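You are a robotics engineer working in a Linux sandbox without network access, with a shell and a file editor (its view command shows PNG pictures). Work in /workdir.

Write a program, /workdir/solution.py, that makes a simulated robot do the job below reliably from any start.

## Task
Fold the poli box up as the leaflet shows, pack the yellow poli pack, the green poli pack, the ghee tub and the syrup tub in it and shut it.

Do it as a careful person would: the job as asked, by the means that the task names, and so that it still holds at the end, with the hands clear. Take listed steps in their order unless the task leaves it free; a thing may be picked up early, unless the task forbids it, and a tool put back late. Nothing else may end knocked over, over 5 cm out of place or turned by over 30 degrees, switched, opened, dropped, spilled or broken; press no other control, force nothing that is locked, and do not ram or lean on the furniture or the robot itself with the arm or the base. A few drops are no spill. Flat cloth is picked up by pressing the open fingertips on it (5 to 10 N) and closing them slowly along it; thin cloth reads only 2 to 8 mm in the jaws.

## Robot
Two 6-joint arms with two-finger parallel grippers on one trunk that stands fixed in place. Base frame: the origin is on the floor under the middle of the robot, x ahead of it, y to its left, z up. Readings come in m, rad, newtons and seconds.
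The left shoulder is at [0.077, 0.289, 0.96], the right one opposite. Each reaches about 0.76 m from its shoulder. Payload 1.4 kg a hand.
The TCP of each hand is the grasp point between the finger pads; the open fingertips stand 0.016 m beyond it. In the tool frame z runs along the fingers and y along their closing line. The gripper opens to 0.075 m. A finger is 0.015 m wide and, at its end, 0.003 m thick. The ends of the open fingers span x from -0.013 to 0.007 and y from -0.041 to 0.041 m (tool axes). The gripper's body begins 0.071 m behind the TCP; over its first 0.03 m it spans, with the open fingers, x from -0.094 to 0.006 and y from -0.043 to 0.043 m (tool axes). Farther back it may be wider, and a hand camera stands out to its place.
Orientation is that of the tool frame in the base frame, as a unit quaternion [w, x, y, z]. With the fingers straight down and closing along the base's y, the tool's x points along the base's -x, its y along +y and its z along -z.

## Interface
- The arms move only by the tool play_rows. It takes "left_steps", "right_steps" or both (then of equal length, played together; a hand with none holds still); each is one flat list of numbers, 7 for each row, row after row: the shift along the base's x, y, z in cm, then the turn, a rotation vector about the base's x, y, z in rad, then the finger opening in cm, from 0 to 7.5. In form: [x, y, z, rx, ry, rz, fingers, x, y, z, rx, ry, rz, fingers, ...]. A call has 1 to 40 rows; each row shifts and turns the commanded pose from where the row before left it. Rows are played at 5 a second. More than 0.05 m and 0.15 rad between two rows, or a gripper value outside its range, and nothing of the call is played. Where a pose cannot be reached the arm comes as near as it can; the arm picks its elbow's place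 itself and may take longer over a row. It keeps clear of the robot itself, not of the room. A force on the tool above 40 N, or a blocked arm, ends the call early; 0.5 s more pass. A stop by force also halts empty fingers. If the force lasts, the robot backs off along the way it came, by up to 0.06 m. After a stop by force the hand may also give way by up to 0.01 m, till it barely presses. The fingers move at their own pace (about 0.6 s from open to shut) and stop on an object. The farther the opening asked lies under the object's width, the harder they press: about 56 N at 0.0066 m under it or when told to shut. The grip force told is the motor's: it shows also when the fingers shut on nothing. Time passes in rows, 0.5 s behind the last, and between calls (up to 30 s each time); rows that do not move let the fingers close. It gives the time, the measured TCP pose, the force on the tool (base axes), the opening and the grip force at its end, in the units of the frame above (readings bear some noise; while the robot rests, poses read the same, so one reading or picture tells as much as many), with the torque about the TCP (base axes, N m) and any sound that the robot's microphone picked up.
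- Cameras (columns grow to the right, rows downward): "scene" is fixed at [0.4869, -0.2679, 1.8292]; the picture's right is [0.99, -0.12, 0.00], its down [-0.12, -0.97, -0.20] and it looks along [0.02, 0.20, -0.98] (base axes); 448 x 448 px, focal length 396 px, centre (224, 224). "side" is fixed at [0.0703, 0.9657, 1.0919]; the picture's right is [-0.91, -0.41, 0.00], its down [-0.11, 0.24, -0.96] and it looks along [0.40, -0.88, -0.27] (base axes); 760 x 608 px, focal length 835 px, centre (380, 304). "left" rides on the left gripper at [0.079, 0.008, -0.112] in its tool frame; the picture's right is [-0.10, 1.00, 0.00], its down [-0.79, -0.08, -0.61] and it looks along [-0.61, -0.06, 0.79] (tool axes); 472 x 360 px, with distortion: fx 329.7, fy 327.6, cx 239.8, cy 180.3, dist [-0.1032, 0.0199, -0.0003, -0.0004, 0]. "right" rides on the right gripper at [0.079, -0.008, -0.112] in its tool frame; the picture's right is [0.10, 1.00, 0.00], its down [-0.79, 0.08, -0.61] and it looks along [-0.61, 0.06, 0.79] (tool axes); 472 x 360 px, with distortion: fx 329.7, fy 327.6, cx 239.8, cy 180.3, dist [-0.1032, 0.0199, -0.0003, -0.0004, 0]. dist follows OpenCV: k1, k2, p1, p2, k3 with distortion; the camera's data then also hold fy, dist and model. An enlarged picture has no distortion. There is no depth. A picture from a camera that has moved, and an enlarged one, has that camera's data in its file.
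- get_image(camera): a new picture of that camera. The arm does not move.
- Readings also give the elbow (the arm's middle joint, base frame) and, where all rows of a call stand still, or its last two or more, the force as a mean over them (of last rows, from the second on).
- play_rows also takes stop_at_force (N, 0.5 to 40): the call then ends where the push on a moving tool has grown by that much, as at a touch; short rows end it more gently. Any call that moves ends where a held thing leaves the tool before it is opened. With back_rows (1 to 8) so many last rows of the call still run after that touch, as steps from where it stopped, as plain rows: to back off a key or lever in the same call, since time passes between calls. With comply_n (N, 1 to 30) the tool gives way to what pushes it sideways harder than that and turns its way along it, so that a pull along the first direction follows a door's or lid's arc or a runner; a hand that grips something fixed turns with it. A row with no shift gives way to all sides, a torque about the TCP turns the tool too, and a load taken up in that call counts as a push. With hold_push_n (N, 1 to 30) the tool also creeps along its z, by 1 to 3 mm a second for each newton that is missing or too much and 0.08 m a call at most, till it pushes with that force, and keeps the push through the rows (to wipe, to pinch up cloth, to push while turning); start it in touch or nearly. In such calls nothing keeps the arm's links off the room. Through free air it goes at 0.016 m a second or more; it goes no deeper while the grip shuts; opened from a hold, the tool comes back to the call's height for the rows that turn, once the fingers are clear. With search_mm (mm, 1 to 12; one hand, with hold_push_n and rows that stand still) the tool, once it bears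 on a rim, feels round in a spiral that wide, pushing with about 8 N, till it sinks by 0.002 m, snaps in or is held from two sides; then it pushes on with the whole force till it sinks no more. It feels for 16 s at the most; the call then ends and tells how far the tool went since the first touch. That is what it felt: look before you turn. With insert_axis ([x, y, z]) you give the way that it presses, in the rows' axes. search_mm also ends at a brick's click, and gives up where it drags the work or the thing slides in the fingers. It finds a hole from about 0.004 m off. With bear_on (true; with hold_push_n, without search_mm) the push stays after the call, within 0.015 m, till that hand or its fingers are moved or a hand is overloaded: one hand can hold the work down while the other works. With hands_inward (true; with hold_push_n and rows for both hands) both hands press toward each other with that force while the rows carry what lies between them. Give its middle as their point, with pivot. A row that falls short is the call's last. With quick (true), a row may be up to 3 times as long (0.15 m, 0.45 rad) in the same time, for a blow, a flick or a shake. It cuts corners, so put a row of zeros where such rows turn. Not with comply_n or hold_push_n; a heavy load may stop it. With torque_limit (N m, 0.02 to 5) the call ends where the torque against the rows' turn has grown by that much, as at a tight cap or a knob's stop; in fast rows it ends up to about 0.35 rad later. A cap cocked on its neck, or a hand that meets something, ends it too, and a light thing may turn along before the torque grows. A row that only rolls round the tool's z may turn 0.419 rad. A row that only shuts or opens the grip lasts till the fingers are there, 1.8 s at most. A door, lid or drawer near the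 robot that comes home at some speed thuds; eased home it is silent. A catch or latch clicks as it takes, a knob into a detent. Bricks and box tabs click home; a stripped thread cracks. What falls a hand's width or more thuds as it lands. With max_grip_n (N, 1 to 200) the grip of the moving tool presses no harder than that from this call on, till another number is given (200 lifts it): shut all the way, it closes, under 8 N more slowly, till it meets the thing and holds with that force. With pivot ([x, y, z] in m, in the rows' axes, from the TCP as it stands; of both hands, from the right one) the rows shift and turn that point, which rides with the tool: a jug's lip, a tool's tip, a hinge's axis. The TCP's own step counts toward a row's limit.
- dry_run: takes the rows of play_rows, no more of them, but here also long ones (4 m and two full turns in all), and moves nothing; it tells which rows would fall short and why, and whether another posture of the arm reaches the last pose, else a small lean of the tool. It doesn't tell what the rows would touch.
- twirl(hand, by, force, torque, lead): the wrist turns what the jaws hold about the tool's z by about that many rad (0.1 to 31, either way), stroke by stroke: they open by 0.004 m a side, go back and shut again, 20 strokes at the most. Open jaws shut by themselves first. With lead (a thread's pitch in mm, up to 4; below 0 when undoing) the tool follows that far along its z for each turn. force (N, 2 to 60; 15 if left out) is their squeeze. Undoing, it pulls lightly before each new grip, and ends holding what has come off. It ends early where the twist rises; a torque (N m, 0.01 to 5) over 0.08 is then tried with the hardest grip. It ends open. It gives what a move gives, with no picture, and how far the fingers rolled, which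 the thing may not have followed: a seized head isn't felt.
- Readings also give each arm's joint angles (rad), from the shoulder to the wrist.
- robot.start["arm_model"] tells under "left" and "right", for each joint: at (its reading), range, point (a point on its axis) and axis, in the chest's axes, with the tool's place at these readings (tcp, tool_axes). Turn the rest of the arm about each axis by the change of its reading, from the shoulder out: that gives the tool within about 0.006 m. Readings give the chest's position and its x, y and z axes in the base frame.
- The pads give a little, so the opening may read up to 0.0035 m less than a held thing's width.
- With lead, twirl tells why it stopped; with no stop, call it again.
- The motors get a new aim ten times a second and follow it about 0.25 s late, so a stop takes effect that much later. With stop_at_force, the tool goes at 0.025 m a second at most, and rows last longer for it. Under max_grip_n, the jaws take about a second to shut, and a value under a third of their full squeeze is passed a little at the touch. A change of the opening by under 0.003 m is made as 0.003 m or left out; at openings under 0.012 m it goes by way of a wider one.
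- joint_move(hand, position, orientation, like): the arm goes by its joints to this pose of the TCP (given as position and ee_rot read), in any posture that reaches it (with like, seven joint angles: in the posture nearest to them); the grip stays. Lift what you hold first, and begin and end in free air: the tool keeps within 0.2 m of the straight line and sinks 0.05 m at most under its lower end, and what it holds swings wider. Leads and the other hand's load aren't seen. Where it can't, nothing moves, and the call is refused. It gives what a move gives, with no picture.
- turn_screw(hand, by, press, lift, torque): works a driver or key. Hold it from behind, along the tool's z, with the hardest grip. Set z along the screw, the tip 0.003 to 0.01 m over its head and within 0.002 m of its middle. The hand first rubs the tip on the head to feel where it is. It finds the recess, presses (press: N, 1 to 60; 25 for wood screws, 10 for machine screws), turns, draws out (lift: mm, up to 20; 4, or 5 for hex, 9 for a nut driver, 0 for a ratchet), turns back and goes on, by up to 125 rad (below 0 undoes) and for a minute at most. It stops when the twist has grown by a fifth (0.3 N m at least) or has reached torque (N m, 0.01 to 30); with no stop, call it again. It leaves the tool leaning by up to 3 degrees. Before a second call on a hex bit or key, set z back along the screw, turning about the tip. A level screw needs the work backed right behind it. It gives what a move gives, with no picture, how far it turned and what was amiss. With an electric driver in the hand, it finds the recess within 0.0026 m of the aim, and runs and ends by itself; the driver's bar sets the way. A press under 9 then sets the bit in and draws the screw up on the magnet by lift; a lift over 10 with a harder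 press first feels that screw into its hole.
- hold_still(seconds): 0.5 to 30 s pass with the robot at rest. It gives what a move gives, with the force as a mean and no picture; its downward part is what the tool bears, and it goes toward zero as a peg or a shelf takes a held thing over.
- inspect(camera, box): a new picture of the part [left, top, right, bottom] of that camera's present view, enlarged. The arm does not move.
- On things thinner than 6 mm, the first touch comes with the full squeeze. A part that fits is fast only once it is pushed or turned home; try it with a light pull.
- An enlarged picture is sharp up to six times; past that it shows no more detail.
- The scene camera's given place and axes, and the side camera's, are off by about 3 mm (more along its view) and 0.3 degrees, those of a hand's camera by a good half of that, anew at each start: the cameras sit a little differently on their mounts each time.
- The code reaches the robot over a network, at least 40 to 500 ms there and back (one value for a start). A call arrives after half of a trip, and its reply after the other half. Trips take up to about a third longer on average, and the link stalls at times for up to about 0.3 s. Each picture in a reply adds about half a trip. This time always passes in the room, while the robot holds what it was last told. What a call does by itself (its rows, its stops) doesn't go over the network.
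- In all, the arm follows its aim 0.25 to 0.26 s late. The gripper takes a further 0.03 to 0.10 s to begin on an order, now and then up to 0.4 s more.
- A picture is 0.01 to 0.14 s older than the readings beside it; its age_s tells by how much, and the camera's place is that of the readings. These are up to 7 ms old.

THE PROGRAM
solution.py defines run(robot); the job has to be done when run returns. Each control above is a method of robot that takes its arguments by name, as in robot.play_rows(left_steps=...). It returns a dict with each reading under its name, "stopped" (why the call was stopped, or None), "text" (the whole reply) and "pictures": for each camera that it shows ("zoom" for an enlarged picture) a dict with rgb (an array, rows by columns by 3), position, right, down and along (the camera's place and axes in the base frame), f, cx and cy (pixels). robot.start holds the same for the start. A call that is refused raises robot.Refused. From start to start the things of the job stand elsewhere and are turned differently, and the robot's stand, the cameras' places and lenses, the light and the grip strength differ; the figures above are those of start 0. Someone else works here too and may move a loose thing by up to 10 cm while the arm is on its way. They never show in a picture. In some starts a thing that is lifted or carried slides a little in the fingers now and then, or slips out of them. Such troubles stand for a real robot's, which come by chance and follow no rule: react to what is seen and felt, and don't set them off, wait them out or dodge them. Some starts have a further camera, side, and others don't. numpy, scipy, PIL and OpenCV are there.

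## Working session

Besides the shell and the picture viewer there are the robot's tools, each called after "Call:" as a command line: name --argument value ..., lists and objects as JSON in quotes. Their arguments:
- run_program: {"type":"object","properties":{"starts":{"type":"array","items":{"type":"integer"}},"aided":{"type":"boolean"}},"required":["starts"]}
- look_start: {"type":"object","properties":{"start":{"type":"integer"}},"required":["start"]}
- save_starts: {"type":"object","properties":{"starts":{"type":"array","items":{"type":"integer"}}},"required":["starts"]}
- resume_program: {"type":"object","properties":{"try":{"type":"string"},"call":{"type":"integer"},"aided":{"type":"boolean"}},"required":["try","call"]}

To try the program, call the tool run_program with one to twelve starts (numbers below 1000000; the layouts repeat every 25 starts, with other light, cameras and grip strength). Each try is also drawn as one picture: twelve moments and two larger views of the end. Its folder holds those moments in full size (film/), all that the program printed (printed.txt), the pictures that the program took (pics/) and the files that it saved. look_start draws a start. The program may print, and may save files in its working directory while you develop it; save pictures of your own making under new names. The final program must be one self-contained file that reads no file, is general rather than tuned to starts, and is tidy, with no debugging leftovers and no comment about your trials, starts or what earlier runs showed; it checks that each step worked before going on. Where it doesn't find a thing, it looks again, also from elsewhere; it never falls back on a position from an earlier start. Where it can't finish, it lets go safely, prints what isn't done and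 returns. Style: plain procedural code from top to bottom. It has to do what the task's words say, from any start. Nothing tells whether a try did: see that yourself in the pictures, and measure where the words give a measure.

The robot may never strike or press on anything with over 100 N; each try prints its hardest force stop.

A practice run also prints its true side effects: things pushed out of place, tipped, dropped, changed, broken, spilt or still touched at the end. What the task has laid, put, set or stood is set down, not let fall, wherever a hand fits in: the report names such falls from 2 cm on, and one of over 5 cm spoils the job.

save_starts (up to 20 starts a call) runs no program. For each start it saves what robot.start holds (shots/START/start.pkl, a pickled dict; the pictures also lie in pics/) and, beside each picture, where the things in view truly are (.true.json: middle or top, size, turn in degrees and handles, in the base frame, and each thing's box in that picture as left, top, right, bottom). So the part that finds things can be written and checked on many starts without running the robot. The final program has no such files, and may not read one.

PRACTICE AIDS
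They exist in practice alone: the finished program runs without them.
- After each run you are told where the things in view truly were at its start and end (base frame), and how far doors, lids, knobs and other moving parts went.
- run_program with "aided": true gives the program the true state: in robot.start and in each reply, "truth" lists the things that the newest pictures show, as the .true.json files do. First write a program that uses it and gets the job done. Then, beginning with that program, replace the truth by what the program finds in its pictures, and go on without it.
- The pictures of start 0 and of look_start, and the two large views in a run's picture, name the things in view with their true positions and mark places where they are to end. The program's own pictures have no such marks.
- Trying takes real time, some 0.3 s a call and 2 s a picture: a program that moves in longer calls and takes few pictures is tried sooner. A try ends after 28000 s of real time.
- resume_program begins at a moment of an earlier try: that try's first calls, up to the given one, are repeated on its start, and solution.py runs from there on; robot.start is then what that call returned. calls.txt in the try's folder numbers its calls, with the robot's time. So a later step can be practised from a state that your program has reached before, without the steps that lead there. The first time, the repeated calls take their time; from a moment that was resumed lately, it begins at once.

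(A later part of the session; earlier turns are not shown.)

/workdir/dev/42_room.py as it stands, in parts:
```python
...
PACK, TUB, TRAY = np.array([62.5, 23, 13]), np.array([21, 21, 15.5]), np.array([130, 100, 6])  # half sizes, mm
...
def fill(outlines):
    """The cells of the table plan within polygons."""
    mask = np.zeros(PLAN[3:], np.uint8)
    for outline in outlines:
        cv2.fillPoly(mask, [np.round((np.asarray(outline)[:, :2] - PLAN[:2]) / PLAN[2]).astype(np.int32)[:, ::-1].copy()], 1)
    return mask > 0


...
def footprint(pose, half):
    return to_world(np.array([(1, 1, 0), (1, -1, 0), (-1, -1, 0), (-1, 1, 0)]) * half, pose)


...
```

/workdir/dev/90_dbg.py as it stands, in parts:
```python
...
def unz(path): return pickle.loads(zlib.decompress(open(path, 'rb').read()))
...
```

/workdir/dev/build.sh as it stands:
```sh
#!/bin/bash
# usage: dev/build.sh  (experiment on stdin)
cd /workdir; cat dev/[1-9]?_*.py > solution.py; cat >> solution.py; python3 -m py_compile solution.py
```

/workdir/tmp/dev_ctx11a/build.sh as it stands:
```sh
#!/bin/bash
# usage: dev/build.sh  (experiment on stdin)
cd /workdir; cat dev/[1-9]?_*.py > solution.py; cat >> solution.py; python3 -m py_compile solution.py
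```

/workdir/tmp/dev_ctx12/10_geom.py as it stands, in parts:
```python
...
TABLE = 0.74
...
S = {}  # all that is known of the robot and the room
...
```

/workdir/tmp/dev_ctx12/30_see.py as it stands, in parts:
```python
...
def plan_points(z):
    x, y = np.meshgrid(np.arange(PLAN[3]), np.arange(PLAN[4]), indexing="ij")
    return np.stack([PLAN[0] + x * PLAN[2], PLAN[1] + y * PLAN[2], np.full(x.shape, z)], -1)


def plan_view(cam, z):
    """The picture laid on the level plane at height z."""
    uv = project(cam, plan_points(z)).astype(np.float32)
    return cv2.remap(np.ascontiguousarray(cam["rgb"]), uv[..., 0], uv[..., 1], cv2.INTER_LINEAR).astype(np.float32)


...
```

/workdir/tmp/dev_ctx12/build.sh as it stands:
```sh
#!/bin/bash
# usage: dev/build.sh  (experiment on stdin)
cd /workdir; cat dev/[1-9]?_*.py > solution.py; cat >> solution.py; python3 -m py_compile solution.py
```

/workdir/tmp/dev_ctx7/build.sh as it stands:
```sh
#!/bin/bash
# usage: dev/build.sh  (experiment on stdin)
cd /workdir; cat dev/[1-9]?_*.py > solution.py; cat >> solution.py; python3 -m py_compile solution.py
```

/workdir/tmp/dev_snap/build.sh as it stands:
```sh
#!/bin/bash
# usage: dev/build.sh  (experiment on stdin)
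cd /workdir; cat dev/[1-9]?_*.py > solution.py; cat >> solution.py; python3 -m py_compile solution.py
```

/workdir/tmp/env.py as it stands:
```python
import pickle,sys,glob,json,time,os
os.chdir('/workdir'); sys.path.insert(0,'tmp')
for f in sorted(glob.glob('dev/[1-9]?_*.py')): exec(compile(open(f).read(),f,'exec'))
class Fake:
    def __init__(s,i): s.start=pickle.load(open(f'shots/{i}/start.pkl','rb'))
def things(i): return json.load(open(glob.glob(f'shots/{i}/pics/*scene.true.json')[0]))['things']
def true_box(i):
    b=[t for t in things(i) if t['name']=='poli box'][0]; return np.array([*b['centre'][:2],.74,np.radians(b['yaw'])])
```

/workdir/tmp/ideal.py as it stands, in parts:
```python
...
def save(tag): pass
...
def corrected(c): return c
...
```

View /workdir/tmp/a.png

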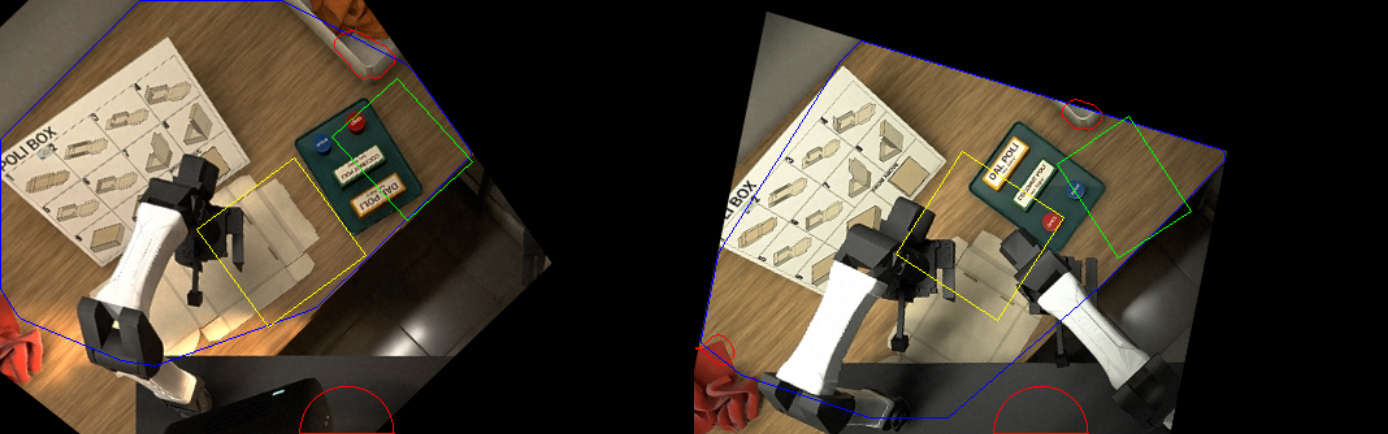

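```bash
cd /workdir; dev/build.sh </dev/null
```

```text
(no output)
```

Call:
run_program --starts '[124,125,126,127,128,129,130,131,132,133,134,135]' --aided true

```text
start 124: the program ran to its end; ended at 1950 s after 544 calls; force stops 0; side effects: none; picture: runs/107_start124/film.png
truly, at the start (base frame, m): poli box middle [0.255, 0.182, 0.741], turned 34.0 degrees; poli pack middle [0.585, 0.006, 0.757], turned -49.0 degrees; poli box inside top [0.254, 0.183, 0.743], turned 34.0 degrees; poli pack middle [0.524, -0.046, 0.757], turned -49.0 degrees; ghee tub middle [0.43, -0.068, 0.759], turned -49.0 degrees; syrup tub middle [0.489, -0.136, 0.759], turned -49.0 degrees; poli box front wall middle [0.324, 0.082, 0.741], turned to -0.0 degrees (shut 90.0, open 0.0); poli box right side middle [0.351, 0.247, 0.741], turned to 0.0 degrees (shut 90.0, open 0.0); poli box wall top middle [0.339, 0.06, 0.741], turned to -0.0 degrees (shut 90.0, open 0.0); poli box right front ear middle [0.42, 0.146, 0.741], turned to -0.0 degrees (shut 90.0, open 0.0); poli box left side middle [0.16, 0.117, 0.741], turned to 0.0 degrees (shut 90.0, open 0.0); poli box inner wall middle [0.354, 0.037, 0.741], turned to 0.0 degrees (shut 90.0, open 0.0); poli box back wall middle [0.187, 0.282, 0.741], turned to -0.0 degrees (shut 90.0, open 0.0); poli box left front ear middle [0.229, 0.016, 0.741], turned to -0.0 degrees (shut 90.0, open 0.0); poli box right back ear middle [0.283, 0.346, 0.741], turned to 0.0 degrees (shut 90.0, open 0.0); poli box lid middle [0.122, 0.377, 0.741], turned to 0.0 degrees (shut 90.0, open 0.0)
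truly, at the end (base frame, m): poli box middle [0.365, 0.141, 0.741], turned 160.0 degrees; poli pack middle [0.378, 0.18, 0.756], turned 160.0 degrees; poli box inside top [0.364, 0.139, 0.743], turned 160.0 degrees; poli pack middle [0.351, 0.129, 0.756], turned -21.0 degrees; ghee tub middle [0.376, 0.068, 0.758], turned -139.0 degrees; syrup tub middle [0.308, 0.094, 0.758], turned 159.0 degrees
truly, parts that move: poli box front wall turns from 90 (shut) to 0 (open) degrees: -0 at the start, -8.7 to 90.6 on the way, 89.4 at the end; poli box right side turns from 90 (shut) to 0 (open) degrees: 0 at the start, 0 to 160.2 on the way, 89.6 at the end; poli box wall top turns from 90 (shut) to 0 (open) degrees: -0 at the start, -0.1 to 90.1 on the way, 89.6 at the end; poli box right front ear turns from 90 (shut) to 0 (open) degrees: -0 at the start, -76.7 to 158 on the way, 89.6 at the end; poli box left side turns from 90 (shut) to 0 (open) degrees: 0 at the start, 0 to 159 on the way, 90.3 at the end; poli box inner wall turns from 90 (shut) to 0 (open) degrees: 0 at the start, 0 to 110.5 on the way, 89.6 at the end; poli box back wall turns from 90 (shut) to 0 (open) degrees: -0 at the start, -2.5 to 90.5 on the way, 87.6 at the end; poli box left front ear turns from 90 (shut) to 0 (open) degrees: -0 at the start, -72.9 to 157.9 on the way, 89.6 at the end

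start 125: the program ran to its end; ended at 1801 s after 477 calls; force stops 0; side effects: none; picture: runs/107_start125/film.png
truly, at the start (base frame, m): poli box middle [0.373, 0.09, 0.741], turned 49.0 degrees; poli pack middle [0.678, -0.099, 0.757], turned -55.0 degrees; poli box inside top [0.372, 0.091, 0.743], turned 49.0 degrees; poli pack middle [0.612, -0.145, 0.757], turned -55.0 degrees; ghee tub middle [0.516, -0.156, 0.759], turned -55.0 degrees; syrup tub middle [0.568, -0.23, 0.759], turned -55.0 degrees; poli box left front ear middle [0.39, -0.077, 0.741], turned to -0.0 degrees (shut 90.0, open 0.0); poli box left back ear middle [0.207, 0.082, 0.741], turned to 0.0 degrees (shut 90.0, open 0.0); poli box back wall middle [0.282, 0.17, 0.741], turned to -0.0 degrees (shut 90.0, open 0.0); poli box left side middle [0.297, 0.003, 0.741], turned to 0.0 degrees (shut 90.0, open 0.0); poli box left lid wing middle [0.123, 0.168, 0.741], turned to 0.0 degrees (shut 90.0, open 0.0); poli box lid middle [0.195, 0.245, 0.741], turned to 0.0 degrees (shut 90.0, open 0.0); poli box right back ear middle [0.358, 0.256, 0.741], turned to 0.0 degrees (shut 90.0, open 0.0); poli box inner wall middle [0.505, -0.025, 0.741], turned to 0.0 degrees (shut 90.0, open 0.0); poli box wall top middle [0.485, -0.007, 0.741], turned to -0.0 degrees (shut 90.0, open 0.0); poli box front wall middle [0.464, 0.011, 0.741], turned to -0.0 degrees (shut 90.0, open 0.0)
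truly, at the end (base frame, m): poli box middle [0.35, 0.059, 0.741], turned 170.0 degrees; poli pack middle [0.355, 0.103, 0.756], turned 171.0 degrees; poli box inside top [0.349, 0.057, 0.743], turned 170.0 degrees; poli pack middle [0.341, 0.047, 0.756], turned 170.0 degrees; ghee tub middle [0.373, -0.012, 0.758], turned -130.0 degrees; syrup tub middle [0.302, 0.005, 0.758], turned -39.0 degrees
truly, parts that move: poli box left front ear turns from 90 (shut) to 0 (open) degrees: -0 at the start, -27.9 to 157.4 on the way, 89.6 at the end; poli box left back ear turns from 90 (shut) to 0 (open) degrees: 0 at the start, -27.9 to 157.2 on the way, 89.5 at the end; poli box back wall turns from 90 (shut) to 0 (open) degrees: -0 at the start, -2.4 to 90.5 on the way, 87.5 at the end; poli box left side turns from 90 (shut) to 0 (open) degrees: 0 at the start, 0 to 146.7 on the way, 91.5 at the end; poli box left lid wing turns from 90 (shut) to 0 (open) degrees: 0 at the start, 0 to 155.8 on the way, 91.6 at the end; poli box lid turns from 90 (shut) to 0 (open) degrees: 0 at the start, -0.2 to 94.5 on the way, 94.5 at the end; poli box right back ear turns from 90 (shut) to 0 (open) degrees: 0 at the start, -77.1 to 157.3 on the way, 89.5 at the end; poli box inner wall turns from 90 (shut) to 0 (open) degrees: 0 at the start, 0 to 109.7 on the way, 89 at the end

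start 126: the program ran to its end; ended at 1302 s after 329 calls; force stops 2, the hardest at 40 N; side effects: poli tray was pushed out of place; picture: runs/107_start126/film.png
truly, at the start (base frame, m): poli box middle [0.407, 0.157, 0.741], turned 7.0 degrees; poli pack middle [0.328, -0.183, 0.757], turned 98.0 degrees; poli box inside top [0.407, 0.159, 0.743], turned 7.0 degrees; poli pack middle [0.407, -0.172, 0.757], turned 98.0 degrees; ghee tub middle [0.498, -0.205, 0.759], turned 98.0 degrees; syrup tub middle [0.485, -0.116, 0.759], turned 98.0 degrees; order tray middle [0.412, -0.171, 0.746], turned 98.0 degrees; poli box left side middle [0.292, 0.143, 0.741], turned to 0.0 degrees (shut 90.0, open 0.0); poli box back wall middle [0.392, 0.277, 0.741], turned to -0.0 degrees (shut 90.0, open 0.0); poli box left back ear middle [0.277, 0.262, 0.741], turned to 0.0 degrees (shut 90.0, open 0.0); poli box front wall middle [0.422, 0.038, 0.741], turned to -0.0 degrees (shut 90.0, open 0.0); poli box left front ear middle [0.308, 0.021, 0.741], turned to -0.0 degrees (shut 90.0, open 0.0); poli box right side middle [0.522, 0.172, 0.741], turned to 0.0 degrees (shut 90.0, open 0.0); poli box wall top middle [0.426, 0.01, 0.741], turned to -0.0 degrees (shut 90.0, open 0.0); poli box inner wall middle [0.429, -0.016, 0.741], turned to 0.0 degrees (shut 90.0, open 0.0); poli box right back ear middle [0.506, 0.291, 0.741], turned to 0.0 degrees (shut 90.0, open 0.0)
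truly, at the end (base frame, m): poli box middle [0.273, -0.437, 0.765], turned -32.0 degrees; poli pack middle [0.29, -0.331, 0.757], turned 88.0 degrees; poli box inside top [0.273, -0.436, 0.767], turned -32.0 degrees; poli pack middle [0.37, -0.334, 0.757], turned 88.0 degrees; ghee tub middle [0.463, -0.391, 0.759], turned 78.0 degrees; syrup tub middle [0.45, -0.287, 0.759], turned 89.0 degrees; poli box left back ear middle [0.257, -0.33, 0.807], turned to 89.7 degrees (shut 90.0, open 0.0); poli box right back ear middle [0.369, -0.398, 0.822], turned to 88.5 degrees (shut 90.0, open 0.0)
truly, parts that move: poli box left side turns from 90 (shut) to 0 (open) degrees: 0 at the start, 0 to 148.1 on the way, 88.9 at the end; poli box back wall turns from 90 (shut) to 0 (open) degrees: -0 at the start, -25.6 to 0.9 on the way, -23.4 at the end; poli box left back ear turns from 90 (shut) to 0 (open) degrees: 0 at the start, -29.2 to 157.6 on the way, 89.7 at the end; poli box front wall turns from 90 (shut) to 0 (open) degrees: -0 at the start, -0.2 to 91.4 on the way, 60.5 at the end; poli box left front ear turns from 90 (shut) to 0 (open) degrees: -0 at the start, -34.7 to 157.6 on the way, 87.9 at the end; poli box right side turns from 90 (shut) to 0 (open) degrees: 0 at the start, 0 to 144.8 on the way, 85.5 at the end; poli box wall top turns from 90 (shut) to 0 (open) degrees: -0 at the start, -0.2 to 95.1 on the way, 55.7 at the end; poli box inner wall turns from 90 (shut) to 0 (open) degrees: 0 at the start, 0 to 78.8 on the way, 38.7 at the end

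start 127: the program ran to its end; ended at 2772 s after 864 calls; force stops 1, the hardest at 40 N; side effects: poli tray was pushed out of place; picture: runs/107_start127/film.png
truly, at the start (base frame, m): poli box middle [0.31, 0.237, 0.741], turned 46.0 degrees; poli pack middle [0.545, 0.028, 0.757], turned -34.0 degrees; poli box inside top [0.309, 0.238, 0.743], turned 46.0 degrees; poli pack middle [0.5, -0.038, 0.757], turned -34.0 degrees; ghee tub middle [0.415, -0.083, 0.759], turned -34.0 degrees; syrup tub middle [0.49, -0.134, 0.759], turned -34.0 degrees; poli box front wall middle [0.398, 0.153, 0.741], turned to -0.0 degrees (shut 90.0, open 0.0); poli box wall top middle [0.417, 0.134, 0.741], turned to -0.0 degrees (shut 90.0, open 0.0); poli box left side middle [0.23, 0.154, 0.741], turned to 0.0 degrees (shut 90.0, open 0.0); poli box inner wall middle [0.437, 0.116, 0.741], turned to 0.0 degrees (shut 90.0, open 0.0); poli box right side middle [0.391, 0.321, 0.741], turned to 0.0 degrees (shut 90.0, open 0.0); poli box left front ear middle [0.319, 0.069, 0.741], turned to -0.0 degrees (shut 90.0, open 0.0); poli box right front ear middle [0.479, 0.236, 0.741], turned to -0.0 degrees (shut 90.0, open 0.0); poli box back wall middle [0.223, 0.321, 0.741], turned to -0.0 degrees (shut 90.0, open 0.0); poli box right back ear middle [0.304, 0.404, 0.741], turned to 0.0 degrees (shut 90.0, open 0.0); box leaflet middle [0.572, 0.423, 0.873], turned -45.0 degrees
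truly, at the end (base frame, m): poli box middle [0.438, 0.127, 0.741], turned 144.0 degrees; poli pack middle [0.404, 0.182, 0.756], turned -126.0 degrees; poli box inside top [0.437, 0.126, 0.743], turned 144.0 degrees; poli pack middle [0.426, 0.12, 0.756], turned -125.0 degrees; ghee tub middle [0.48, 0.117, 0.758], turned 116.0 degrees; syrup tub middle [0.452, 0.079, 0.758], turned 136.0 degrees
truly, parts that move: poli box front wall turns from 90 (shut) to 0 (open) degrees: -0 at the start, -3.1 to 90.6 on the way, 89.4 at the end; poli box wall top turns from 90 (shut) to 0 (open) degrees: -0 at the start, -0.1 to 90.9 on the way, 85.4 at the end; poli box left side turns from 90 (shut) to 0 (open) degrees: 0 at the start, 0 to 151.7 on the way, 88.9 at the end; poli box inner wall turns from 90 (shut) to 0 (open) degrees: 0 at the start, 0 to 109.4 on the way, 93.7 at the end; poli box right side turns from 90 (shut) to 0 (open) degrees: 0 at the start, 0 to 159.5 on the way, 89 at the end; poli box left front ear turns from 90 (shut) to 0 (open) degrees: -0 at the start, -43.6 to 157.7 on the way, 89.6 at the end; poli box right front ear turns from 90 (shut) to 0 (open) degrees: -0 at the start, -74.4 to 157.8 on the way, 89.6 at the end; poli box back wall turns from 90 (shut) to 0 (open) degrees: -0 at the start, -2.3 to 90.5 on the way, 34.2 at the end

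start 128: the program ran to its end; ended at 1995 s after 615 calls; force stops 0; side effects: wash basket was pushed out of place; picture: runs/107_start128/film.png
truly, at the start (base frame, m): poli box middle [0.401, 0.271, 0.741], turned 36.0 degrees; poli pack middle [0.54, -0.074, 0.757], turned 122.0 degrees; poli box inside top [0.4, 0.273, 0.743], turned 36.0 degrees; poli pack middle [0.607, -0.032, 0.757], turned 122.0 degrees; ghee tub middle [0.703, -0.024, 0.759], turned 122.0 degrees; syrup tub middle [0.655, 0.052, 0.759], turned 122.0 degrees; poli box left side middle [0.308, 0.203, 0.741], turned to 0.0 degrees (shut 90.0, open 0.0); poli box left back ear middle [0.237, 0.3, 0.741], turned to 0.0 degrees (shut 90.0, open 0.0); poli box back wall middle [0.329, 0.368, 0.741], turned to -0.0 degrees (shut 90.0, open 0.0); poli box left front ear middle [0.38, 0.104, 0.741], turned to -0.0 degrees (shut 90.0, open 0.0); poli box front wall middle [0.472, 0.174, 0.741], turned to -0.0 degrees (shut 90.0, open 0.0); poli box left lid wing middle [0.174, 0.401, 0.741], turned to 0.0 degrees (shut 90.0, open 0.0); poli box wall top middle [0.489, 0.152, 0.741], turned to -0.0 degrees (shut 90.0, open 0.0); poli box right side middle [0.494, 0.34, 0.741], turned to 0.0 degrees (shut 90.0, open 0.0); poli box lid middle [0.261, 0.462, 0.741], turned to 0.0 degrees (shut 90.0, open 0.0); poli box right back ear middle [0.423, 0.436, 0.741], turned to 0.0 degrees (shut 90.0, open 0.0)
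truly, at the end (base frame, m): poli box middle [0.398, 0.157, 0.741], turned 154.0 degrees; poli pack middle [0.413, 0.194, 0.756], turned 154.0 degrees; poli box inside top [0.397, 0.155, 0.743], turned 154.0 degrees; poli pack middle [0.391, 0.142, 0.756], turned 154.0 degrees; ghee tub middle [0.408, 0.083, 0.758], turned 64.0 degrees; syrup tub middle [0.34, 0.111, 0.758], turned 3.0 degrees
truly, parts that move: poli box left side turns from 90 (shut) to 0 (open) degrees: 0 at the start, 0 to 159.9 on the way, 89.8 at the end; poli box left back ear turns from 90 (shut) to 0 (open) degrees: 0 at the start, -75.6 to 157.6 on the way, 89.4 at the end; poli box back wall turns from 90 (shut) to 0 (open) degrees: -0 at the start, -2.4 to 90.5 on the way, 87.5 at the end; poli box left front ear turns from 90 (shut) to 0 (open) degrees: -0 at the start, -75.6 to 157.2 on the way, 89.6 at the end; poli box front wall turns from 90 (shut) to 0 (open) degrees: -0 at the start, -0.3 to 90.7 on the way, 89.4 at the end; poli box left lid wing turns from 90 (shut) to 0 (open) degrees: 0 at the start, -0.1 to 155.2 on the way, 90.3 at the end; poli box wall top turns from 90 (shut) to 0 (open) degrees: -0 at the start, -0.2 to 91 on the way, 90.7 at the end; poli box right side turns from 90 (shut) to 0 (open) degrees: 0 at the start, 0 to 160.3 on the way, 89.6 at the end

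start 129: the program ran to its end; ended at 1870 s after 541 calls; force stops 0; side effects: none; picture: runs/107_start129/film.png
truly, at the start (base frame, m): poli box middle [0.493, 0.247, 0.741], turned 14.0 degrees; poli pack middle [0.355, -0.195, 0.757], turned -178.0 degrees; poli box inside top [0.493, 0.249, 0.743], turned 14.0 degrees; poli pack middle [0.353, -0.115, 0.757], turned -178.0 degrees; ghee tub middle [0.396, -0.029, 0.759], turned -178.0 degrees; syrup tub middle [0.306, -0.031, 0.759], turned -178.0 degrees; order tray middle [0.353, -0.11, 0.746], turned -178.0 degrees; poli box left side middle [0.381, 0.218, 0.741], turned to 0.0 degrees (shut 90.0, open 0.0); poli box left front ear middle [0.412, 0.1, 0.741], turned to -0.0 degrees (shut 90.0, open 0.0); poli box left back ear middle [0.351, 0.335, 0.741], turned to 0.0 degrees (shut 90.0, open 0.0); poli box front wall middle [0.523, 0.13, 0.741], turned to -0.0 degrees (shut 90.0, open 0.0); poli box back wall middle [0.463, 0.364, 0.741], turned to -0.0 degrees (shut 90.0, open 0.0); poli box wall top middle [0.53, 0.103, 0.741], turned to -0.0 degrees (shut 90.0, open 0.0); poli box left lid wing middle [0.331, 0.452, 0.741], turned to 0.0 degrees (shut 90.0, open 0.0); poli box inner wall middle [0.537, 0.077, 0.741], turned to 0.0 degrees (shut 90.0, open 0.0); poli box lid middle [0.434, 0.476, 0.741], turned to 0.0 degrees (shut 90.0, open 0.0)
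truly, at the end (base frame, m): poli box middle [0.352, 0.249, 0.741], turned -179.0 degrees; poli pack middle [0.409, 0.239, 0.756], turned 88.0 degrees; poli box inside top [0.352, 0.247, 0.743], turned -179.0 degrees; poli pack middle [0.352, 0.24, 0.756], turned -88.0 degrees; ghee tub middle [0.306, 0.201, 0.758], turned -90.0 degrees; syrup tub middle [0.304, 0.273, 0.758], turned -90.0 degrees
truly, parts that move: poli box left side turns from 90 (shut) to 0 (open) degrees: 0 at the start, 0 to 146.2 on the way, 89.6 at the end; poli box left front ear turns from 90 (shut) to 0 (open) degrees: -0 at the start, -27.9 to 157.5 on the way, 89.6 at the end; poli box left back ear turns from 90 (shut) to 0 (open) degrees: 0 at the start, -25.1 to 158.1 on the way, 89.5 at the end; poli box front wall turns from 90 (shut) to 0 (open) degrees: -0 at the start, -1.8 to 90.8 on the way, 89.4 at the end; poli box back wall turns from 90 (shut) to 0 (open) degrees: -0 at the start, -2.5 to 90.5 on the way, 87.5 at the end; poli box wall top turns from 90 (shut) to 0 (open) degrees: -0 at the start, -0.2 to 90.1 on the way, 89.7 at the end; poli box left lid wing turns from 90 (shut) to 0 (open) degrees: 0 at the start, 0 to 155.9 on the way, 90 at the end; poli box inner wall turns from 90 (shut) to 0 (open) degrees: 0 at the start, 0 to 109 on the way, 89.7 at the end

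start 130: the program ran to its end; ended at 1714 s after 527 calls; force stops 0; side effects: none; picture: runs/107_start130/film.png
truly, at the start (base frame, m): poli box middle [0.313, 0.165, 0.741], turned 52.0 degrees; poli pack middle [0.691, 0.083, 0.757], turned -48.0 degrees; poli box inside top [0.311, 0.166, 0.743], turned 52.0 degrees; poli pack middle [0.631, 0.03, 0.757], turned -48.0 degrees; ghee tub middle [0.538, 0.007, 0.759], turned -48.0 degrees; syrup tub middle [0.598, -0.06, 0.759], turned -48.0 degrees; poli box right side middle [0.383, 0.257, 0.741], turned to 0.0 degrees (shut 90.0, open 0.0); poli box left front ear middle [0.339, -0.001, 0.741], turned to -0.0 degrees (shut 90.0, open 0.0); poli box back wall middle [0.217, 0.239, 0.741], turned to -0.0 degrees (shut 90.0, open 0.0); poli box right back ear middle [0.288, 0.33, 0.741], turned to 0.0 degrees (shut 90.0, open 0.0); poli box front wall middle [0.408, 0.092, 0.741], turned to -0.0 degrees (shut 90.0, open 0.0); poli box right front ear middle [0.48, 0.182, 0.741], turned to -0.0 degrees (shut 90.0, open 0.0); poli box left side middle [0.242, 0.074, 0.741], turned to 0.0 degrees (shut 90.0, open 0.0); poli box wall top middle [0.43, 0.075, 0.741], turned to -0.0 degrees (shut 90.0, open 0.0); poli box inner wall middle [0.451, 0.058, 0.741], turned to 0.0 degrees (shut 90.0, open 0.0); poli box lid middle [0.126, 0.31, 0.741], turned to 0.0 degrees (shut 90.0, open 0.0)
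truly, at the end (base frame, m): poli box middle [0.435, 0.253, 0.741], turned 152.0 degrees; poli pack middle [0.455, 0.289, 0.756], turned -28.0 degrees; poli box inside top [0.434, 0.252, 0.743], turned 152.0 degrees; poli pack middle [0.441, 0.231, 0.756], turned 152.0 degrees; ghee tub middle [0.435, 0.176, 0.758], turned -88.0 degrees; syrup tub middle [0.371, 0.213, 0.758], turned 33.0 degrees
truly, parts that move: poli box right side turns from 90 (shut) to 0 (open) degrees: 0 at the start, 0 to 158.9 on the way, 91 at the end; poli box left front ear turns from 90 (shut) to 0 (open) degrees: -0 at the start, -22.4 to 155.5 on the way, 89.6 at the end; poli box back wall turns from 90 (shut) to 0 (open) degrees: -0 at the start, -2.2 to 90.5 on the way, 87.5 at the end; poli box right back ear turns from 90 (shut) to 0 (open) degrees: 0 at the start, -72.4 to 157.9 on the way, 89.5 at the end; poli box front wall turns from 90 (shut) to 0 (open) degrees: -0 at the start, -0 to 90.4 on the way, 89.4 at the end; poli box right front ear turns from 90 (shut) to 0 (open) degrees: -0 at the start, -70 to 157.8 on the way, 89.6 at the end; poli box left side turns from 90 (shut) to 0 (open) degrees: 0 at the start, 0 to 145.6 on the way, 90.4 at the end; poli box wall top turns from 90 (shut) to 0 (open) degrees: -0 at the start, -0.2 to 95.6 on the way, 88.9 at the end

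start 131: the program ran to its end; ended at 2264 s after 634 calls; force stops 0; side effects: none; picture: runs/107_start131/film.png
truly, at the start (base frame, m): poli box middle [0.398, 0.191, 0.741], turned 31.0 degrees; poli pack middle [0.706, 0.018, 0.757], turned -38.0 degrees; poli box inside top [0.398, 0.192, 0.743], turned 31.0 degrees; poli pack middle [0.657, -0.045, 0.757], turned -38.0 degrees; ghee tub middle [0.57, -0.085, 0.759], turned -38.0 degrees; syrup tub middle [0.641, -0.14, 0.759], turned -38.0 degrees; poli box left side middle [0.3, 0.131, 0.741], turned to 0.0 degrees (shut 90.0, open 0.0); poli box front wall middle [0.461, 0.088, 0.741], turned to -0.0 degrees (shut 90.0, open 0.0); poli box back wall middle [0.336, 0.294, 0.741], turned to -0.0 degrees (shut 90.0, open 0.0); poli box left front ear middle [0.363, 0.026, 0.741], turned to -0.0 degrees (shut 90.0, open 0.0); poli box left back ear middle [0.237, 0.234, 0.741], turned to 0.0 degrees (shut 90.0, open 0.0); poli box wall top middle [0.475, 0.064, 0.741], turned to -0.0 degrees (shut 90.0, open 0.0); poli box right side middle [0.497, 0.251, 0.741], turned to 0.0 degrees (shut 90.0, open 0.0); poli box inner wall middle [0.489, 0.041, 0.741], turned to 0.0 degrees (shut 90.0, open 0.0); poli box right front ear middle [0.561, 0.146, 0.741], turned to -0.0 degrees (shut 90.0, open 0.0); poli box right back ear middle [0.435, 0.354, 0.741], turned to 0.0 degrees (shut 90.0, open 0.0)
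truly, at the end (base frame, m): poli box middle [0.342, 0.277, 0.741], turned -149.0 degrees; poli pack middle [0.321, 0.31, 0.756], turned -149.0 degrees; poli box inside top [0.342, 0.276, 0.743], turned -149.0 degrees; poli pack middle [0.339, 0.255, 0.756], turned 31.0 degrees; ghee tub middle [0.403, 0.24, 0.758], turned 5.0 degrees; syrup tub middle [0.344, 0.196, 0.758], turned -179.0 degrees
truly, parts that move: poli box left side turns from 90 (shut) to 0 (open) degrees: 0 at the start, 0 to 143.9 on the way, 90 at the end; poli box front wall turns from 90 (shut) to 0 (open) degrees: -0 at the start, -1.5 to 90.8 on the way, 89.4 at the end; poli box back wall turns from 90 (shut) to 0 (open) degrees: -0 at the start, -2.5 to 90.5 on the way, 87.5 at the end; poli box left front ear turns from 90 (shut) to 0 (open) degrees: -0 at the start, -17.3 to 153.6 on the way, 89.6 at the end; poli box left back ear turns from 90 (shut) to 0 (open) degrees: 0 at the start, -21.5 to 147.2 on the way, 89.4 at the end; poli box wall top turns from 90 (shut) to 0 (open) degrees: -0 at the start, -0.2 to 89.6 on the way, 89.3 at the end; poli box right side turns from 90 (shut) to 0 (open) degrees: 0 at the start, 0 to 160.1 on the way, 91.1 at the end; poli box inner wall turns from 90 (shut) to 0 (open) degrees: 0 at the start, 0 to 109.5 on the way, 89.9 at the end

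start 132: the program ran to its end; ended at 811 s after 251 calls; force stops 0; side effects: none; picture: runs/107_start132/film.png
truly, at the start (base frame, m): poli box middle [0.359, -0.152, 0.741], turned 3.0 degrees; poli pack middle [0.31, -0.517, 0.757], turned 92.0 degrees; poli box inside top [0.359, -0.15, 0.743], turned 3.0 degrees; poli pack middle [0.39, -0.514, 0.757], turned 92.0 degrees; ghee tub middle [0.476, -0.556, 0.759], turned 92.0 degrees; syrup tub middle [0.473, -0.466, 0.759], turned 92.0 degrees; poli box left back ear middle [0.237, -0.038, 0.741], turned to 0.0 degrees (shut 90.0, open 0.0); poli box back wall middle [0.352, -0.031, 0.741], turned to -0.0 degrees (shut 90.0, open 0.0); poli box left lid wing middle [0.24, 0.081, 0.741], turned to 0.0 degrees (shut 90.0, open 0.0); poli box left side middle [0.244, -0.158, 0.741], turned to 0.0 degrees (shut 90.0, open 0.0); poli box lid middle [0.346, 0.084, 0.741], turned to 0.0 degrees (shut 90.0, open 0.0); poli box right back ear middle [0.468, -0.025, 0.741], turned to 0.0 degrees (shut 90.0, open 0.0); poli box right lid wing middle [0.451, 0.093, 0.741], turned to 0.0 degrees (shut 90.0, open 0.0); poli box right side middle [0.475, -0.145, 0.741], turned to 0.0 degrees (shut 90.0, open 0.0); poli box lid flap middle [0.34, 0.195, 0.741], turned to 0.0 degrees (shut 90.0, open 0.0); poli box left front ear middle [0.251, -0.281, 0.741], turned to -0.0 degrees (shut 90.0, open 0.0)
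truly, at the end (base frame, m): poli box middle [0.348, -0.138, 0.742], turned 2.0 degrees; poli pack middle [0.31, -0.517, 0.757], turned 92.0 degrees; poli box inside top [0.348, -0.137, 0.743], turned 2.0 degrees; poli pack middle [0.39, -0.514, 0.757], turned 92.0 degrees; ghee tub middle [0.476, -0.556, 0.759], turned 92.0 degrees; syrup tub middle [0.473, -0.466, 0.759], turned 92.0 degrees
truly, parts that move: poli box left back ear turns from 90 (shut) to 0 (open) degrees: 0 at the start, 0 to 0.1 on the way, 0.1 at the end; poli box back wall turns from 90 (shut) to 0 (open) degrees: -0 at the start, -0 to 0.1 on the way, 0.1 at the end; poli box left lid wing turns from 90 (shut) to 0 (open) degrees: 0 at the start, 0 to 0 on the way, 0 at the end; poli box left side turns from 90 (shut) to 0 (open) degrees: 0 at the start, 0 to 0.1 on the way, 0.1 at the end; poli box lid turns from 90 (shut) to 0 (open) degrees: 0 at the start, -0.1 to 0 on the way, -0.1 at the end; poli box right back ear turns from 90 (shut) to 0 (open) degrees: 0 at the start, -46 to 0.1 on the way, -24.6 at the end; poli box right lid wing turns from 90 (shut) to 0 (open) degrees: 0 at the start, 0 to 0.1 on the way, 0.1 at the end; poli box right side turns from 90 (shut) to 0 (open) degrees: 0 at the start, 0 to 150.9 on the way, 90.2 at the end

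start 133: the program ran to its end; ended at 997 s after 261 calls; force stops 1, the hardest at 40 N; side effects: none; picture: runs/107_start133/film.png
truly, at the start (base frame, m): poli box middle [0.391, -0.105, 0.741], turned -19.0 degrees; poli pack middle [0.526, -0.355, 0.757], turned -3.0 degrees; poli box inside top [0.391, -0.103, 0.743], turned -19.0 degrees; poli pack middle [0.521, -0.435, 0.757], turned -3.0 degrees; ghee tub middle [0.471, -0.518, 0.759], turned -3.0 degrees; syrup tub middle [0.561, -0.523, 0.759], turned -3.0 degrees; poli box left side middle [0.281, -0.068, 0.741], turned to 0.0 degrees (shut 90.0, open 0.0); poli box left back ear middle [0.32, 0.046, 0.741], turned to 0.0 degrees (shut 90.0, open 0.0); poli box left front ear middle [0.242, -0.184, 0.741], turned to -0.0 degrees (shut 90.0, open 0.0); poli box back wall middle [0.429, 0.01, 0.741], turned to -0.0 degrees (shut 90.0, open 0.0); poli box front wall middle [0.352, -0.219, 0.741], turned to -0.0 degrees (shut 90.0, open 0.0); poli box wall top middle [0.343, -0.245, 0.741], turned to -0.0 degrees (shut 90.0, open 0.0); poli box inner wall middle [0.334, -0.271, 0.741], turned to 0.0 degrees (shut 90.0, open 0.0); poli box left lid wing middle [0.367, 0.156, 0.741], turned to 0.0 degrees (shut 90.0, open 0.0); poli box right side middle [0.5, -0.142, 0.741], turned to 0.0 degrees (shut 90.0, open 0.0); poli box lid middle [0.466, 0.119, 0.741], turned to 0.0 degrees (shut 90.0, open 0.0)
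truly, at the end (base frame, m): poli box middle [0.383, -0.072, 0.742], turned 8.0 degrees; poli pack middle [0.526, -0.355, 0.757], turned -3.0 degrees; poli box inside top [0.383, -0.071, 0.743], turned 8.0 degrees; poli pack middle [0.521, -0.435, 0.757], turned -3.0 degrees; ghee tub middle [0.471, -0.518, 0.759], turned -3.0 degrees; syrup tub middle [0.561, -0.523, 0.759], turned -3.0 degrees
truly, parts that move: poli box left side turns from 90 (shut) to 0 (open) degrees: 0 at the start, 0 to 147.3 on the way, 88.3 at the end; poli box left back ear turns from 90 (shut) to 0 (open) degrees: 0 at the start, -27.6 to 157.2 on the way, 89.9 at the end; poli box left front ear turns from 90 (shut) to 0 (open) degrees: -0 at the start, -30.7 to 157.4 on the way, 89.6 at the end; poli box back wall turns from 90 (shut) to 0 (open) degrees: -0 at the start, -2.3 to 0.2 on the way, -0 at the end; poli box front wall turns from 90 (shut) to 0 (open) degrees: -0 at the start, -0.8 to 90.5 on the way, 89.5 at the end; poli box wall top turns from 90 (shut) to 0 (open) degrees: -0 at the start, -0.2 to 92.9 on the way, 70.3 at the end; poli box inner wall turns from 90 (shut) to 0 (open) degrees: 0 at the start, 0 to 110.2 on the way, 105.7 at the end; poli box left lid wing turns from 90 (shut) to 0 (open) degrees: 0 at the start, 0 to 0.1 on the way, 0.1 at the end

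start 134: the program ran to its end; ended at 1897 s after 529 calls; force stops 0; side effects: none; picture: runs/107_start134/film.png
truly, at the start (base frame, m): poli box middle [0.43, 0.156, 0.741], turned 48.0 degrees; poli pack middle [0.731, -0.012, 0.757], turned -39.0 degrees; poli box inside top [0.429, 0.157, 0.743], turned 48.0 degrees; poli pack middle [0.681, -0.075, 0.757], turned -39.0 degrees; ghee tub middle [0.593, -0.113, 0.759], turned -39.0 degrees; syrup tub middle [0.663, -0.169, 0.759], turned -39.0 degrees; poli box back wall middle [0.341, 0.237, 0.741], turned to -0.0 degrees (shut 90.0, open 0.0); poli box left side middle [0.352, 0.071, 0.741], turned to 0.0 degrees (shut 90.0, open 0.0); poli box left back ear middle [0.263, 0.152, 0.741], turned to 0.0 degrees (shut 90.0, open 0.0); poli box right side middle [0.508, 0.242, 0.741], turned to 0.0 degrees (shut 90.0, open 0.0); poli box right back ear middle [0.419, 0.322, 0.741], turned to 0.0 degrees (shut 90.0, open 0.0); poli box front wall middle [0.519, 0.075, 0.741], turned to -0.0 degrees (shut 90.0, open 0.0); poli box left front ear middle [0.443, -0.012, 0.741], turned to -0.0 degrees (shut 90.0, open 0.0); poli box lid middle [0.255, 0.315, 0.741], turned to 0.0 degrees (shut 90.0, open 0.0); poli box left lid wing middle [0.182, 0.239, 0.741], turned to 0.0 degrees (shut 90.0, open 0.0); poli box wall top middle [0.54, 0.057, 0.741], turned to -0.0 degrees (shut 90.0, open 0.0)
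truly, at the end (base frame, m): poli box middle [0.431, 0.113, 0.741], turned 143.0 degrees; poli pack middle [0.463, 0.145, 0.756], turned -37.0 degrees; poli box inside top [0.43, 0.112, 0.743], turned 143.0 degrees; poli pack middle [0.424, 0.103, 0.756], turned 143.0 degrees; ghee tub middle [0.422, 0.034, 0.758], turned -128.0 degrees; syrup tub middle [0.366, 0.078, 0.758], turned -127.0 degrees
truly, parts that move: poli box back wall turns from 90 (shut) to 0 (open) degrees: -0 at the start, -2.3 to 90.5 on the way, 87.5 at the end; poli box left side turns from 90 (shut) to 0 (open) degrees: 0 at the start, 0 to 159.6 on the way, 90 at the end; poli box left back ear turns from 90 (shut) to 0 (open) degrees: 0 at the start, -74.6 to 157.3 on the way, 89.4 at the end; poli box right side turns from 90 (shut) to 0 (open) degrees: 0 at the start, 0 to 159.8 on the way, 89.6 at the end; poli box right back ear turns from 90 (shut) to 0 (open) degrees: 0 at the start, -75.4 to 158 on the way, 89.4 at the end; poli box front wall turns from 90 (shut) to 0 (open) degrees: -0 at the start, -6.3 to 90.4 on the way, 89.4 at the end; poli box left front ear turns from 90 (shut) to 0 (open) degrees: -0 at the start, -74.6 to 154.1 on the way, 89.6 at the end; poli box lid turns from 90 (shut) to 0 (open) degrees: 0 at the start, -0.6 to 94.6 on the way, 94.6 at the end

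start 135: the program ran to its end; ended at 1625 s after 456 calls; force stops 5, the hardest at 40 N; side effects: none; picture: runs/107_start135/film.png
truly, at the start (base frame, m): poli box middle [0.496, 0.251, 0.741], turned -8.0 degrees; poli pack middle [0.376, -0.034, 0.757], turned 7.0 degrees; poli box inside top [0.496, 0.252, 0.743], turned -8.0 degrees; poli pack middle [0.386, -0.113, 0.757], turned 7.0 degrees; ghee tub middle [0.352, -0.203, 0.759], turned 7.0 degrees; syrup tub middle [0.441, -0.192, 0.759], turned 7.0 degrees; order tray middle [0.386, -0.118, 0.746], turned 7.0 degrees; poli box left front ear middle [0.364, 0.146, 0.741], turned to -0.0 degrees (shut 90.0, open 0.0); poli box inner wall middle [0.471, 0.077, 0.741], turned to 0.0 degrees (shut 90.0, open 0.0); poli box wall top middle [0.474, 0.104, 0.741], turned to -0.0 degrees (shut 90.0, open 0.0); poli box front wall middle [0.478, 0.131, 0.741], turned to -0.0 degrees (shut 90.0, open 0.0); poli box left side middle [0.382, 0.267, 0.741], turned to 0.0 degrees (shut 90.0, open 0.0); poli box right front ear middle [0.592, 0.113, 0.741], turned to -0.0 degrees (shut 90.0, open 0.0); poli box left back ear middle [0.399, 0.386, 0.741], turned to 0.0 degrees (shut 90.0, open 0.0); poli box right side middle [0.61, 0.234, 0.741], turned to 0.0 degrees (shut 90.0, open 0.0); poli box back wall middle [0.514, 0.37, 0.741], turned to -0.0 degrees (shut 90.0, open 0.0)
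truly, at the end (base frame, m): poli box middle [0.432, 0.16, 0.741], turned 22.0 degrees; poli pack middle [0.382, 0.147, 0.756], turned -69.0 degrees; poli box inside top [0.431, 0.162, 0.743], turned 22.0 degrees; poli pack middle [0.433, 0.168, 0.756], turned -68.0 degrees; ghee tub middle [0.349, -0.21, 0.759], turned 9.0 degrees; syrup tub middle [0.438, -0.196, 0.759], turned 9.0 degrees; poli box lid flap middle [0.331, 0.413, 0.91], turned to 46.6 degrees (shut 90.0, open 0.0); poli box left lid wing middle [0.279, 0.308, 0.844], turned to 90.7 degrees (shut 90.0, open 0.0); poli box lid middle [0.356, 0.35, 0.828], turned to 11.8 degrees (shut 90.0, open 0.0)
truly, parts that move: poli box left front ear turns from 90 (shut) to 0 (open) degrees: -0 at the start, -77.1 to 157.2 on the way, 89.6 at the end; poli box inner wall turns from 90 (shut) to 0 (open) degrees: 0 at the start, 0 to 109.6 on the way, 89.3 at the end; poli box wall top turns from 90 (shut) to 0 (open) degrees: -0 at the start, -0.2 to 90 on the way, 89.8 at the end; poli box front wall turns from 90 (shut) to 0 (open) degrees: -0 at the start, -2.9 to 90.5 on the way, 89.4 at the end; poli box left side turns from 90 (shut) to 0 (open) degrees: 0 at the start, 0 to 160.3 on the way, 90.1 at the end; poli box right front ear turns from 90 (shut) to 0 (open) degrees: -0 at the start, -48.3 to 149.7 on the way, 89.6 at the end; poli box left back ear turns from 90 (shut) to 0 (open) degrees: 0 at the start, -77 to 157.7 on the way, 90.2 at the end; poli box right side turns from 90 (shut) to 0 (open) degrees: 0 at the start, 0 to 151.6 on the way, 90.1 at the end
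```

```bash
cd /workdir; W=160 tmp/L runs/107_start132/log.txt | grep -v 'hardest press' | sed -n '8,60p'
```

```text
 see YPP #59 q0.00 NO d[0, 0, 0] err[2, -4, 90]
 see YPP #60 WIDE q0.03 NO d[0, 0, 0] err[2, -4, 90]
 see YPP #63 right WIDE q0.89 d[-83, -2, -90] err[-1, -3, 0]
 see YPP #64 q0.00 NO d[0, 0, 0] err[-1, -3, 0]
 see GPP #64 WIDE q0.02 NO d[0, 0, 0] err[2, -4, 90]
 see GPP #65 q0.00 NO d[0, 0, 0] err[2, -4, 90]
 see GPP #66 WIDE q0.03 NO d[0, 0, 0] err[2, -4, 90]
 see GPP #69 right WIDE q0.52 d[-5, 0, 90] err[-2, -3, -1]
 see GPP #70 q0.00 NO d[0, 0, 0] err[-2, -3, -1]
 see GT #70 WIDE q0.00 NO d[0, 0, 0] err[-84, 38, 90]
 see GT #71 q0.00 NO d[0, 0, 0] err[-84, 38, 90]
 see GT #72 WIDE q0.00 NO d[0, 0, 0] err[-84, 38, 90]
 see GT #75 right WIDE q0.64 d[86, -39, 0] err[2, -1, 90]
 see GT #76 q0.00 NO d[0, 0, 0] err[2, -1, 90]
 see ST #76 WIDE q0.67 d[81, 49, 0] err[0, -3, 90]
@76 stage look round t=243 real=198
== fold up the sides
pry 
 ready [358, -152, 3] merit 48 r c8 [112, -6, 3] t15 r-63 None
 see box #84 q1.00 d[1, 0, 0] err[-1, 0, 0] 
lift_side RS=88 RFE=-15 RBE=-15
 ready [359, -152, 3] merit 31 r c10 [100, 5, 23] t33 r90 l c6 [-15, 55, 7] t35 r36
 work lag [3 1 7] +0d F [ 0 -1 -21]
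 work lag [0 0 1] -0d F [ 2 -1 -1]
 see box #97 q1.00 d[-12, 13, -1] err[-1, -1, 0] RS=90 RFE=-21 RBE=-25
pry 
setback: there is no room for it
 see tray #98 q0.69 NO d[0, 0, 0]
 see tray #99 WIDE q0.69 NO d[0, 0, 0]
 see tray #102 right WIDE q1.00 d[1, 0, 0]
 see tray #103 q0.69 NO d[0, 0, 0]
 see box #104 q1.00 d[0, 0, 0] err[-1, -1, 0] 
lift_side LS=88 LFE=-15 LBE=-15
setback: there is no room for it
 see tray #105 q0.69 NO d[0, 0, 0]
 see tray #106 WIDE q0.69 NO d[0, 0, 0]
 see tray #109 right WIDE q1.00 d[1, -1, 0]
 see tray #110 q0.69 NO d[0, 0, 0]
 see box #111 q1.00 d[0, 0, 0] err[-1, -1, 0] LS=3 LFE=-2 LBE=-1
pry 
setback: there is no room for it
 see tray #112 q0.69 NO d[0, 0, 0]
 see tray #113 WIDE q0.69 NO d[0, 0, 0]
 see tray #116 right WIDE q1.00 d[0, 1, 0]
 see tray #117 q0.69 NO d[0, 0, 0]
 see box #118 q1.00 d[0, 0, 0] err[-1, -1, 0] 
lift_side LS=88 LFE=-15 LBE=-15
setback: there is no room for it
 see tray #119 q0.69 NO d[0, 0, 0]
 see tray #120 WIDE q0.69 NO d[0, 0, 0]
 see tray #123 right WIDE q1.00 d[-1, 0, 0]
 see tray #124 q0.69 NO d[0, 0, 0]
 see box #125 q1.00 d[0, 0, 0] err[-1, -1, 0] LS=10 LFE=-3 LBE=-2
```

```bash
cd /workdir; W=160 tmp/L runs/107_start132/log.txt | head -7; cat > tmp/rm2.py <<'E'
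exec(open('/workdir/tmp/env.py').read())
from PIL import Image
ims=[]
for f in sys.argv[1:]:
    d,n=unz(f); S.update(d)
    v=np.clip(plan_view(corrected(S['scene']),TABLE),0,255).astype(np.uint8).copy()
    ms=[(S['clutter']==0,(255,0,0)),(S['top']>0,(0,0,255)),(fill([footprint(S['tray'],TRAY)]),(0,255,0)),(fill([footprint(S['box'],np.array([91,96,0]))]),(255,255,0))]
    P=plan_points(TABLE+0.01) if plan_points(0).shape[-1]==3 else None
    P=P.copy(); P[...,2]=TABLE+0.01
    for A,b in S['room'].values(): ms.append(((P@A.T-b).max(-1)<0,(255,0,255)))
    for m,c in ms:
        cv2.drawContours(v,cv2.findContours(np.uint8(m),cv2.RETR_LIST,cv2.CHAIN_APPROX_NONE)[0],-1,c,1)
    ims.append(cv2.resize(v[::-1,::-1],None,fx=1.4,fy=1.4))
Image.fromarray(np.hstack(ims)).save('tmp/a.png')
E
ls runs/107_start132/state* runs/107_start128/state* | head -8; python3 tmp/rm2.py runs/107_start132/state_97.pkz $(ls runs/107_start128/state* | sort -t_ -k3 -n | sed -n 4p)
```

```text
== look round
cal True [0, 3, 4, 3, 2, 2, 3, 1, 2, 1, 1, 2, 1, 1, 1] [358, -152, 3] z 739.6
 see tray #52 q0.69 NO d[0, 0, 0]
 see tray #53 WIDE q0.69 NO d[0, 0, 0]
 see tray #56 right WIDE q1.00 d[-9, 0, 0]
 see tray #57 q0.69 NO d[0, 0, 0]
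 see YPP #58 WIDE q0.09 NO d[0, 0, 0] err[2, -4, 90]
runs/107_start128/state_126.pkz
runs/107_start128/state_134.pkz
runs/107_start128/state_164.pkz
runs/107_start128/state_179.pkz
runs/107_start128/state_204.pkz
runs/107_start128/state_219.pkz
runs/107_start128/state_234.pkz
runs/107_start128/state_259.pkz
```

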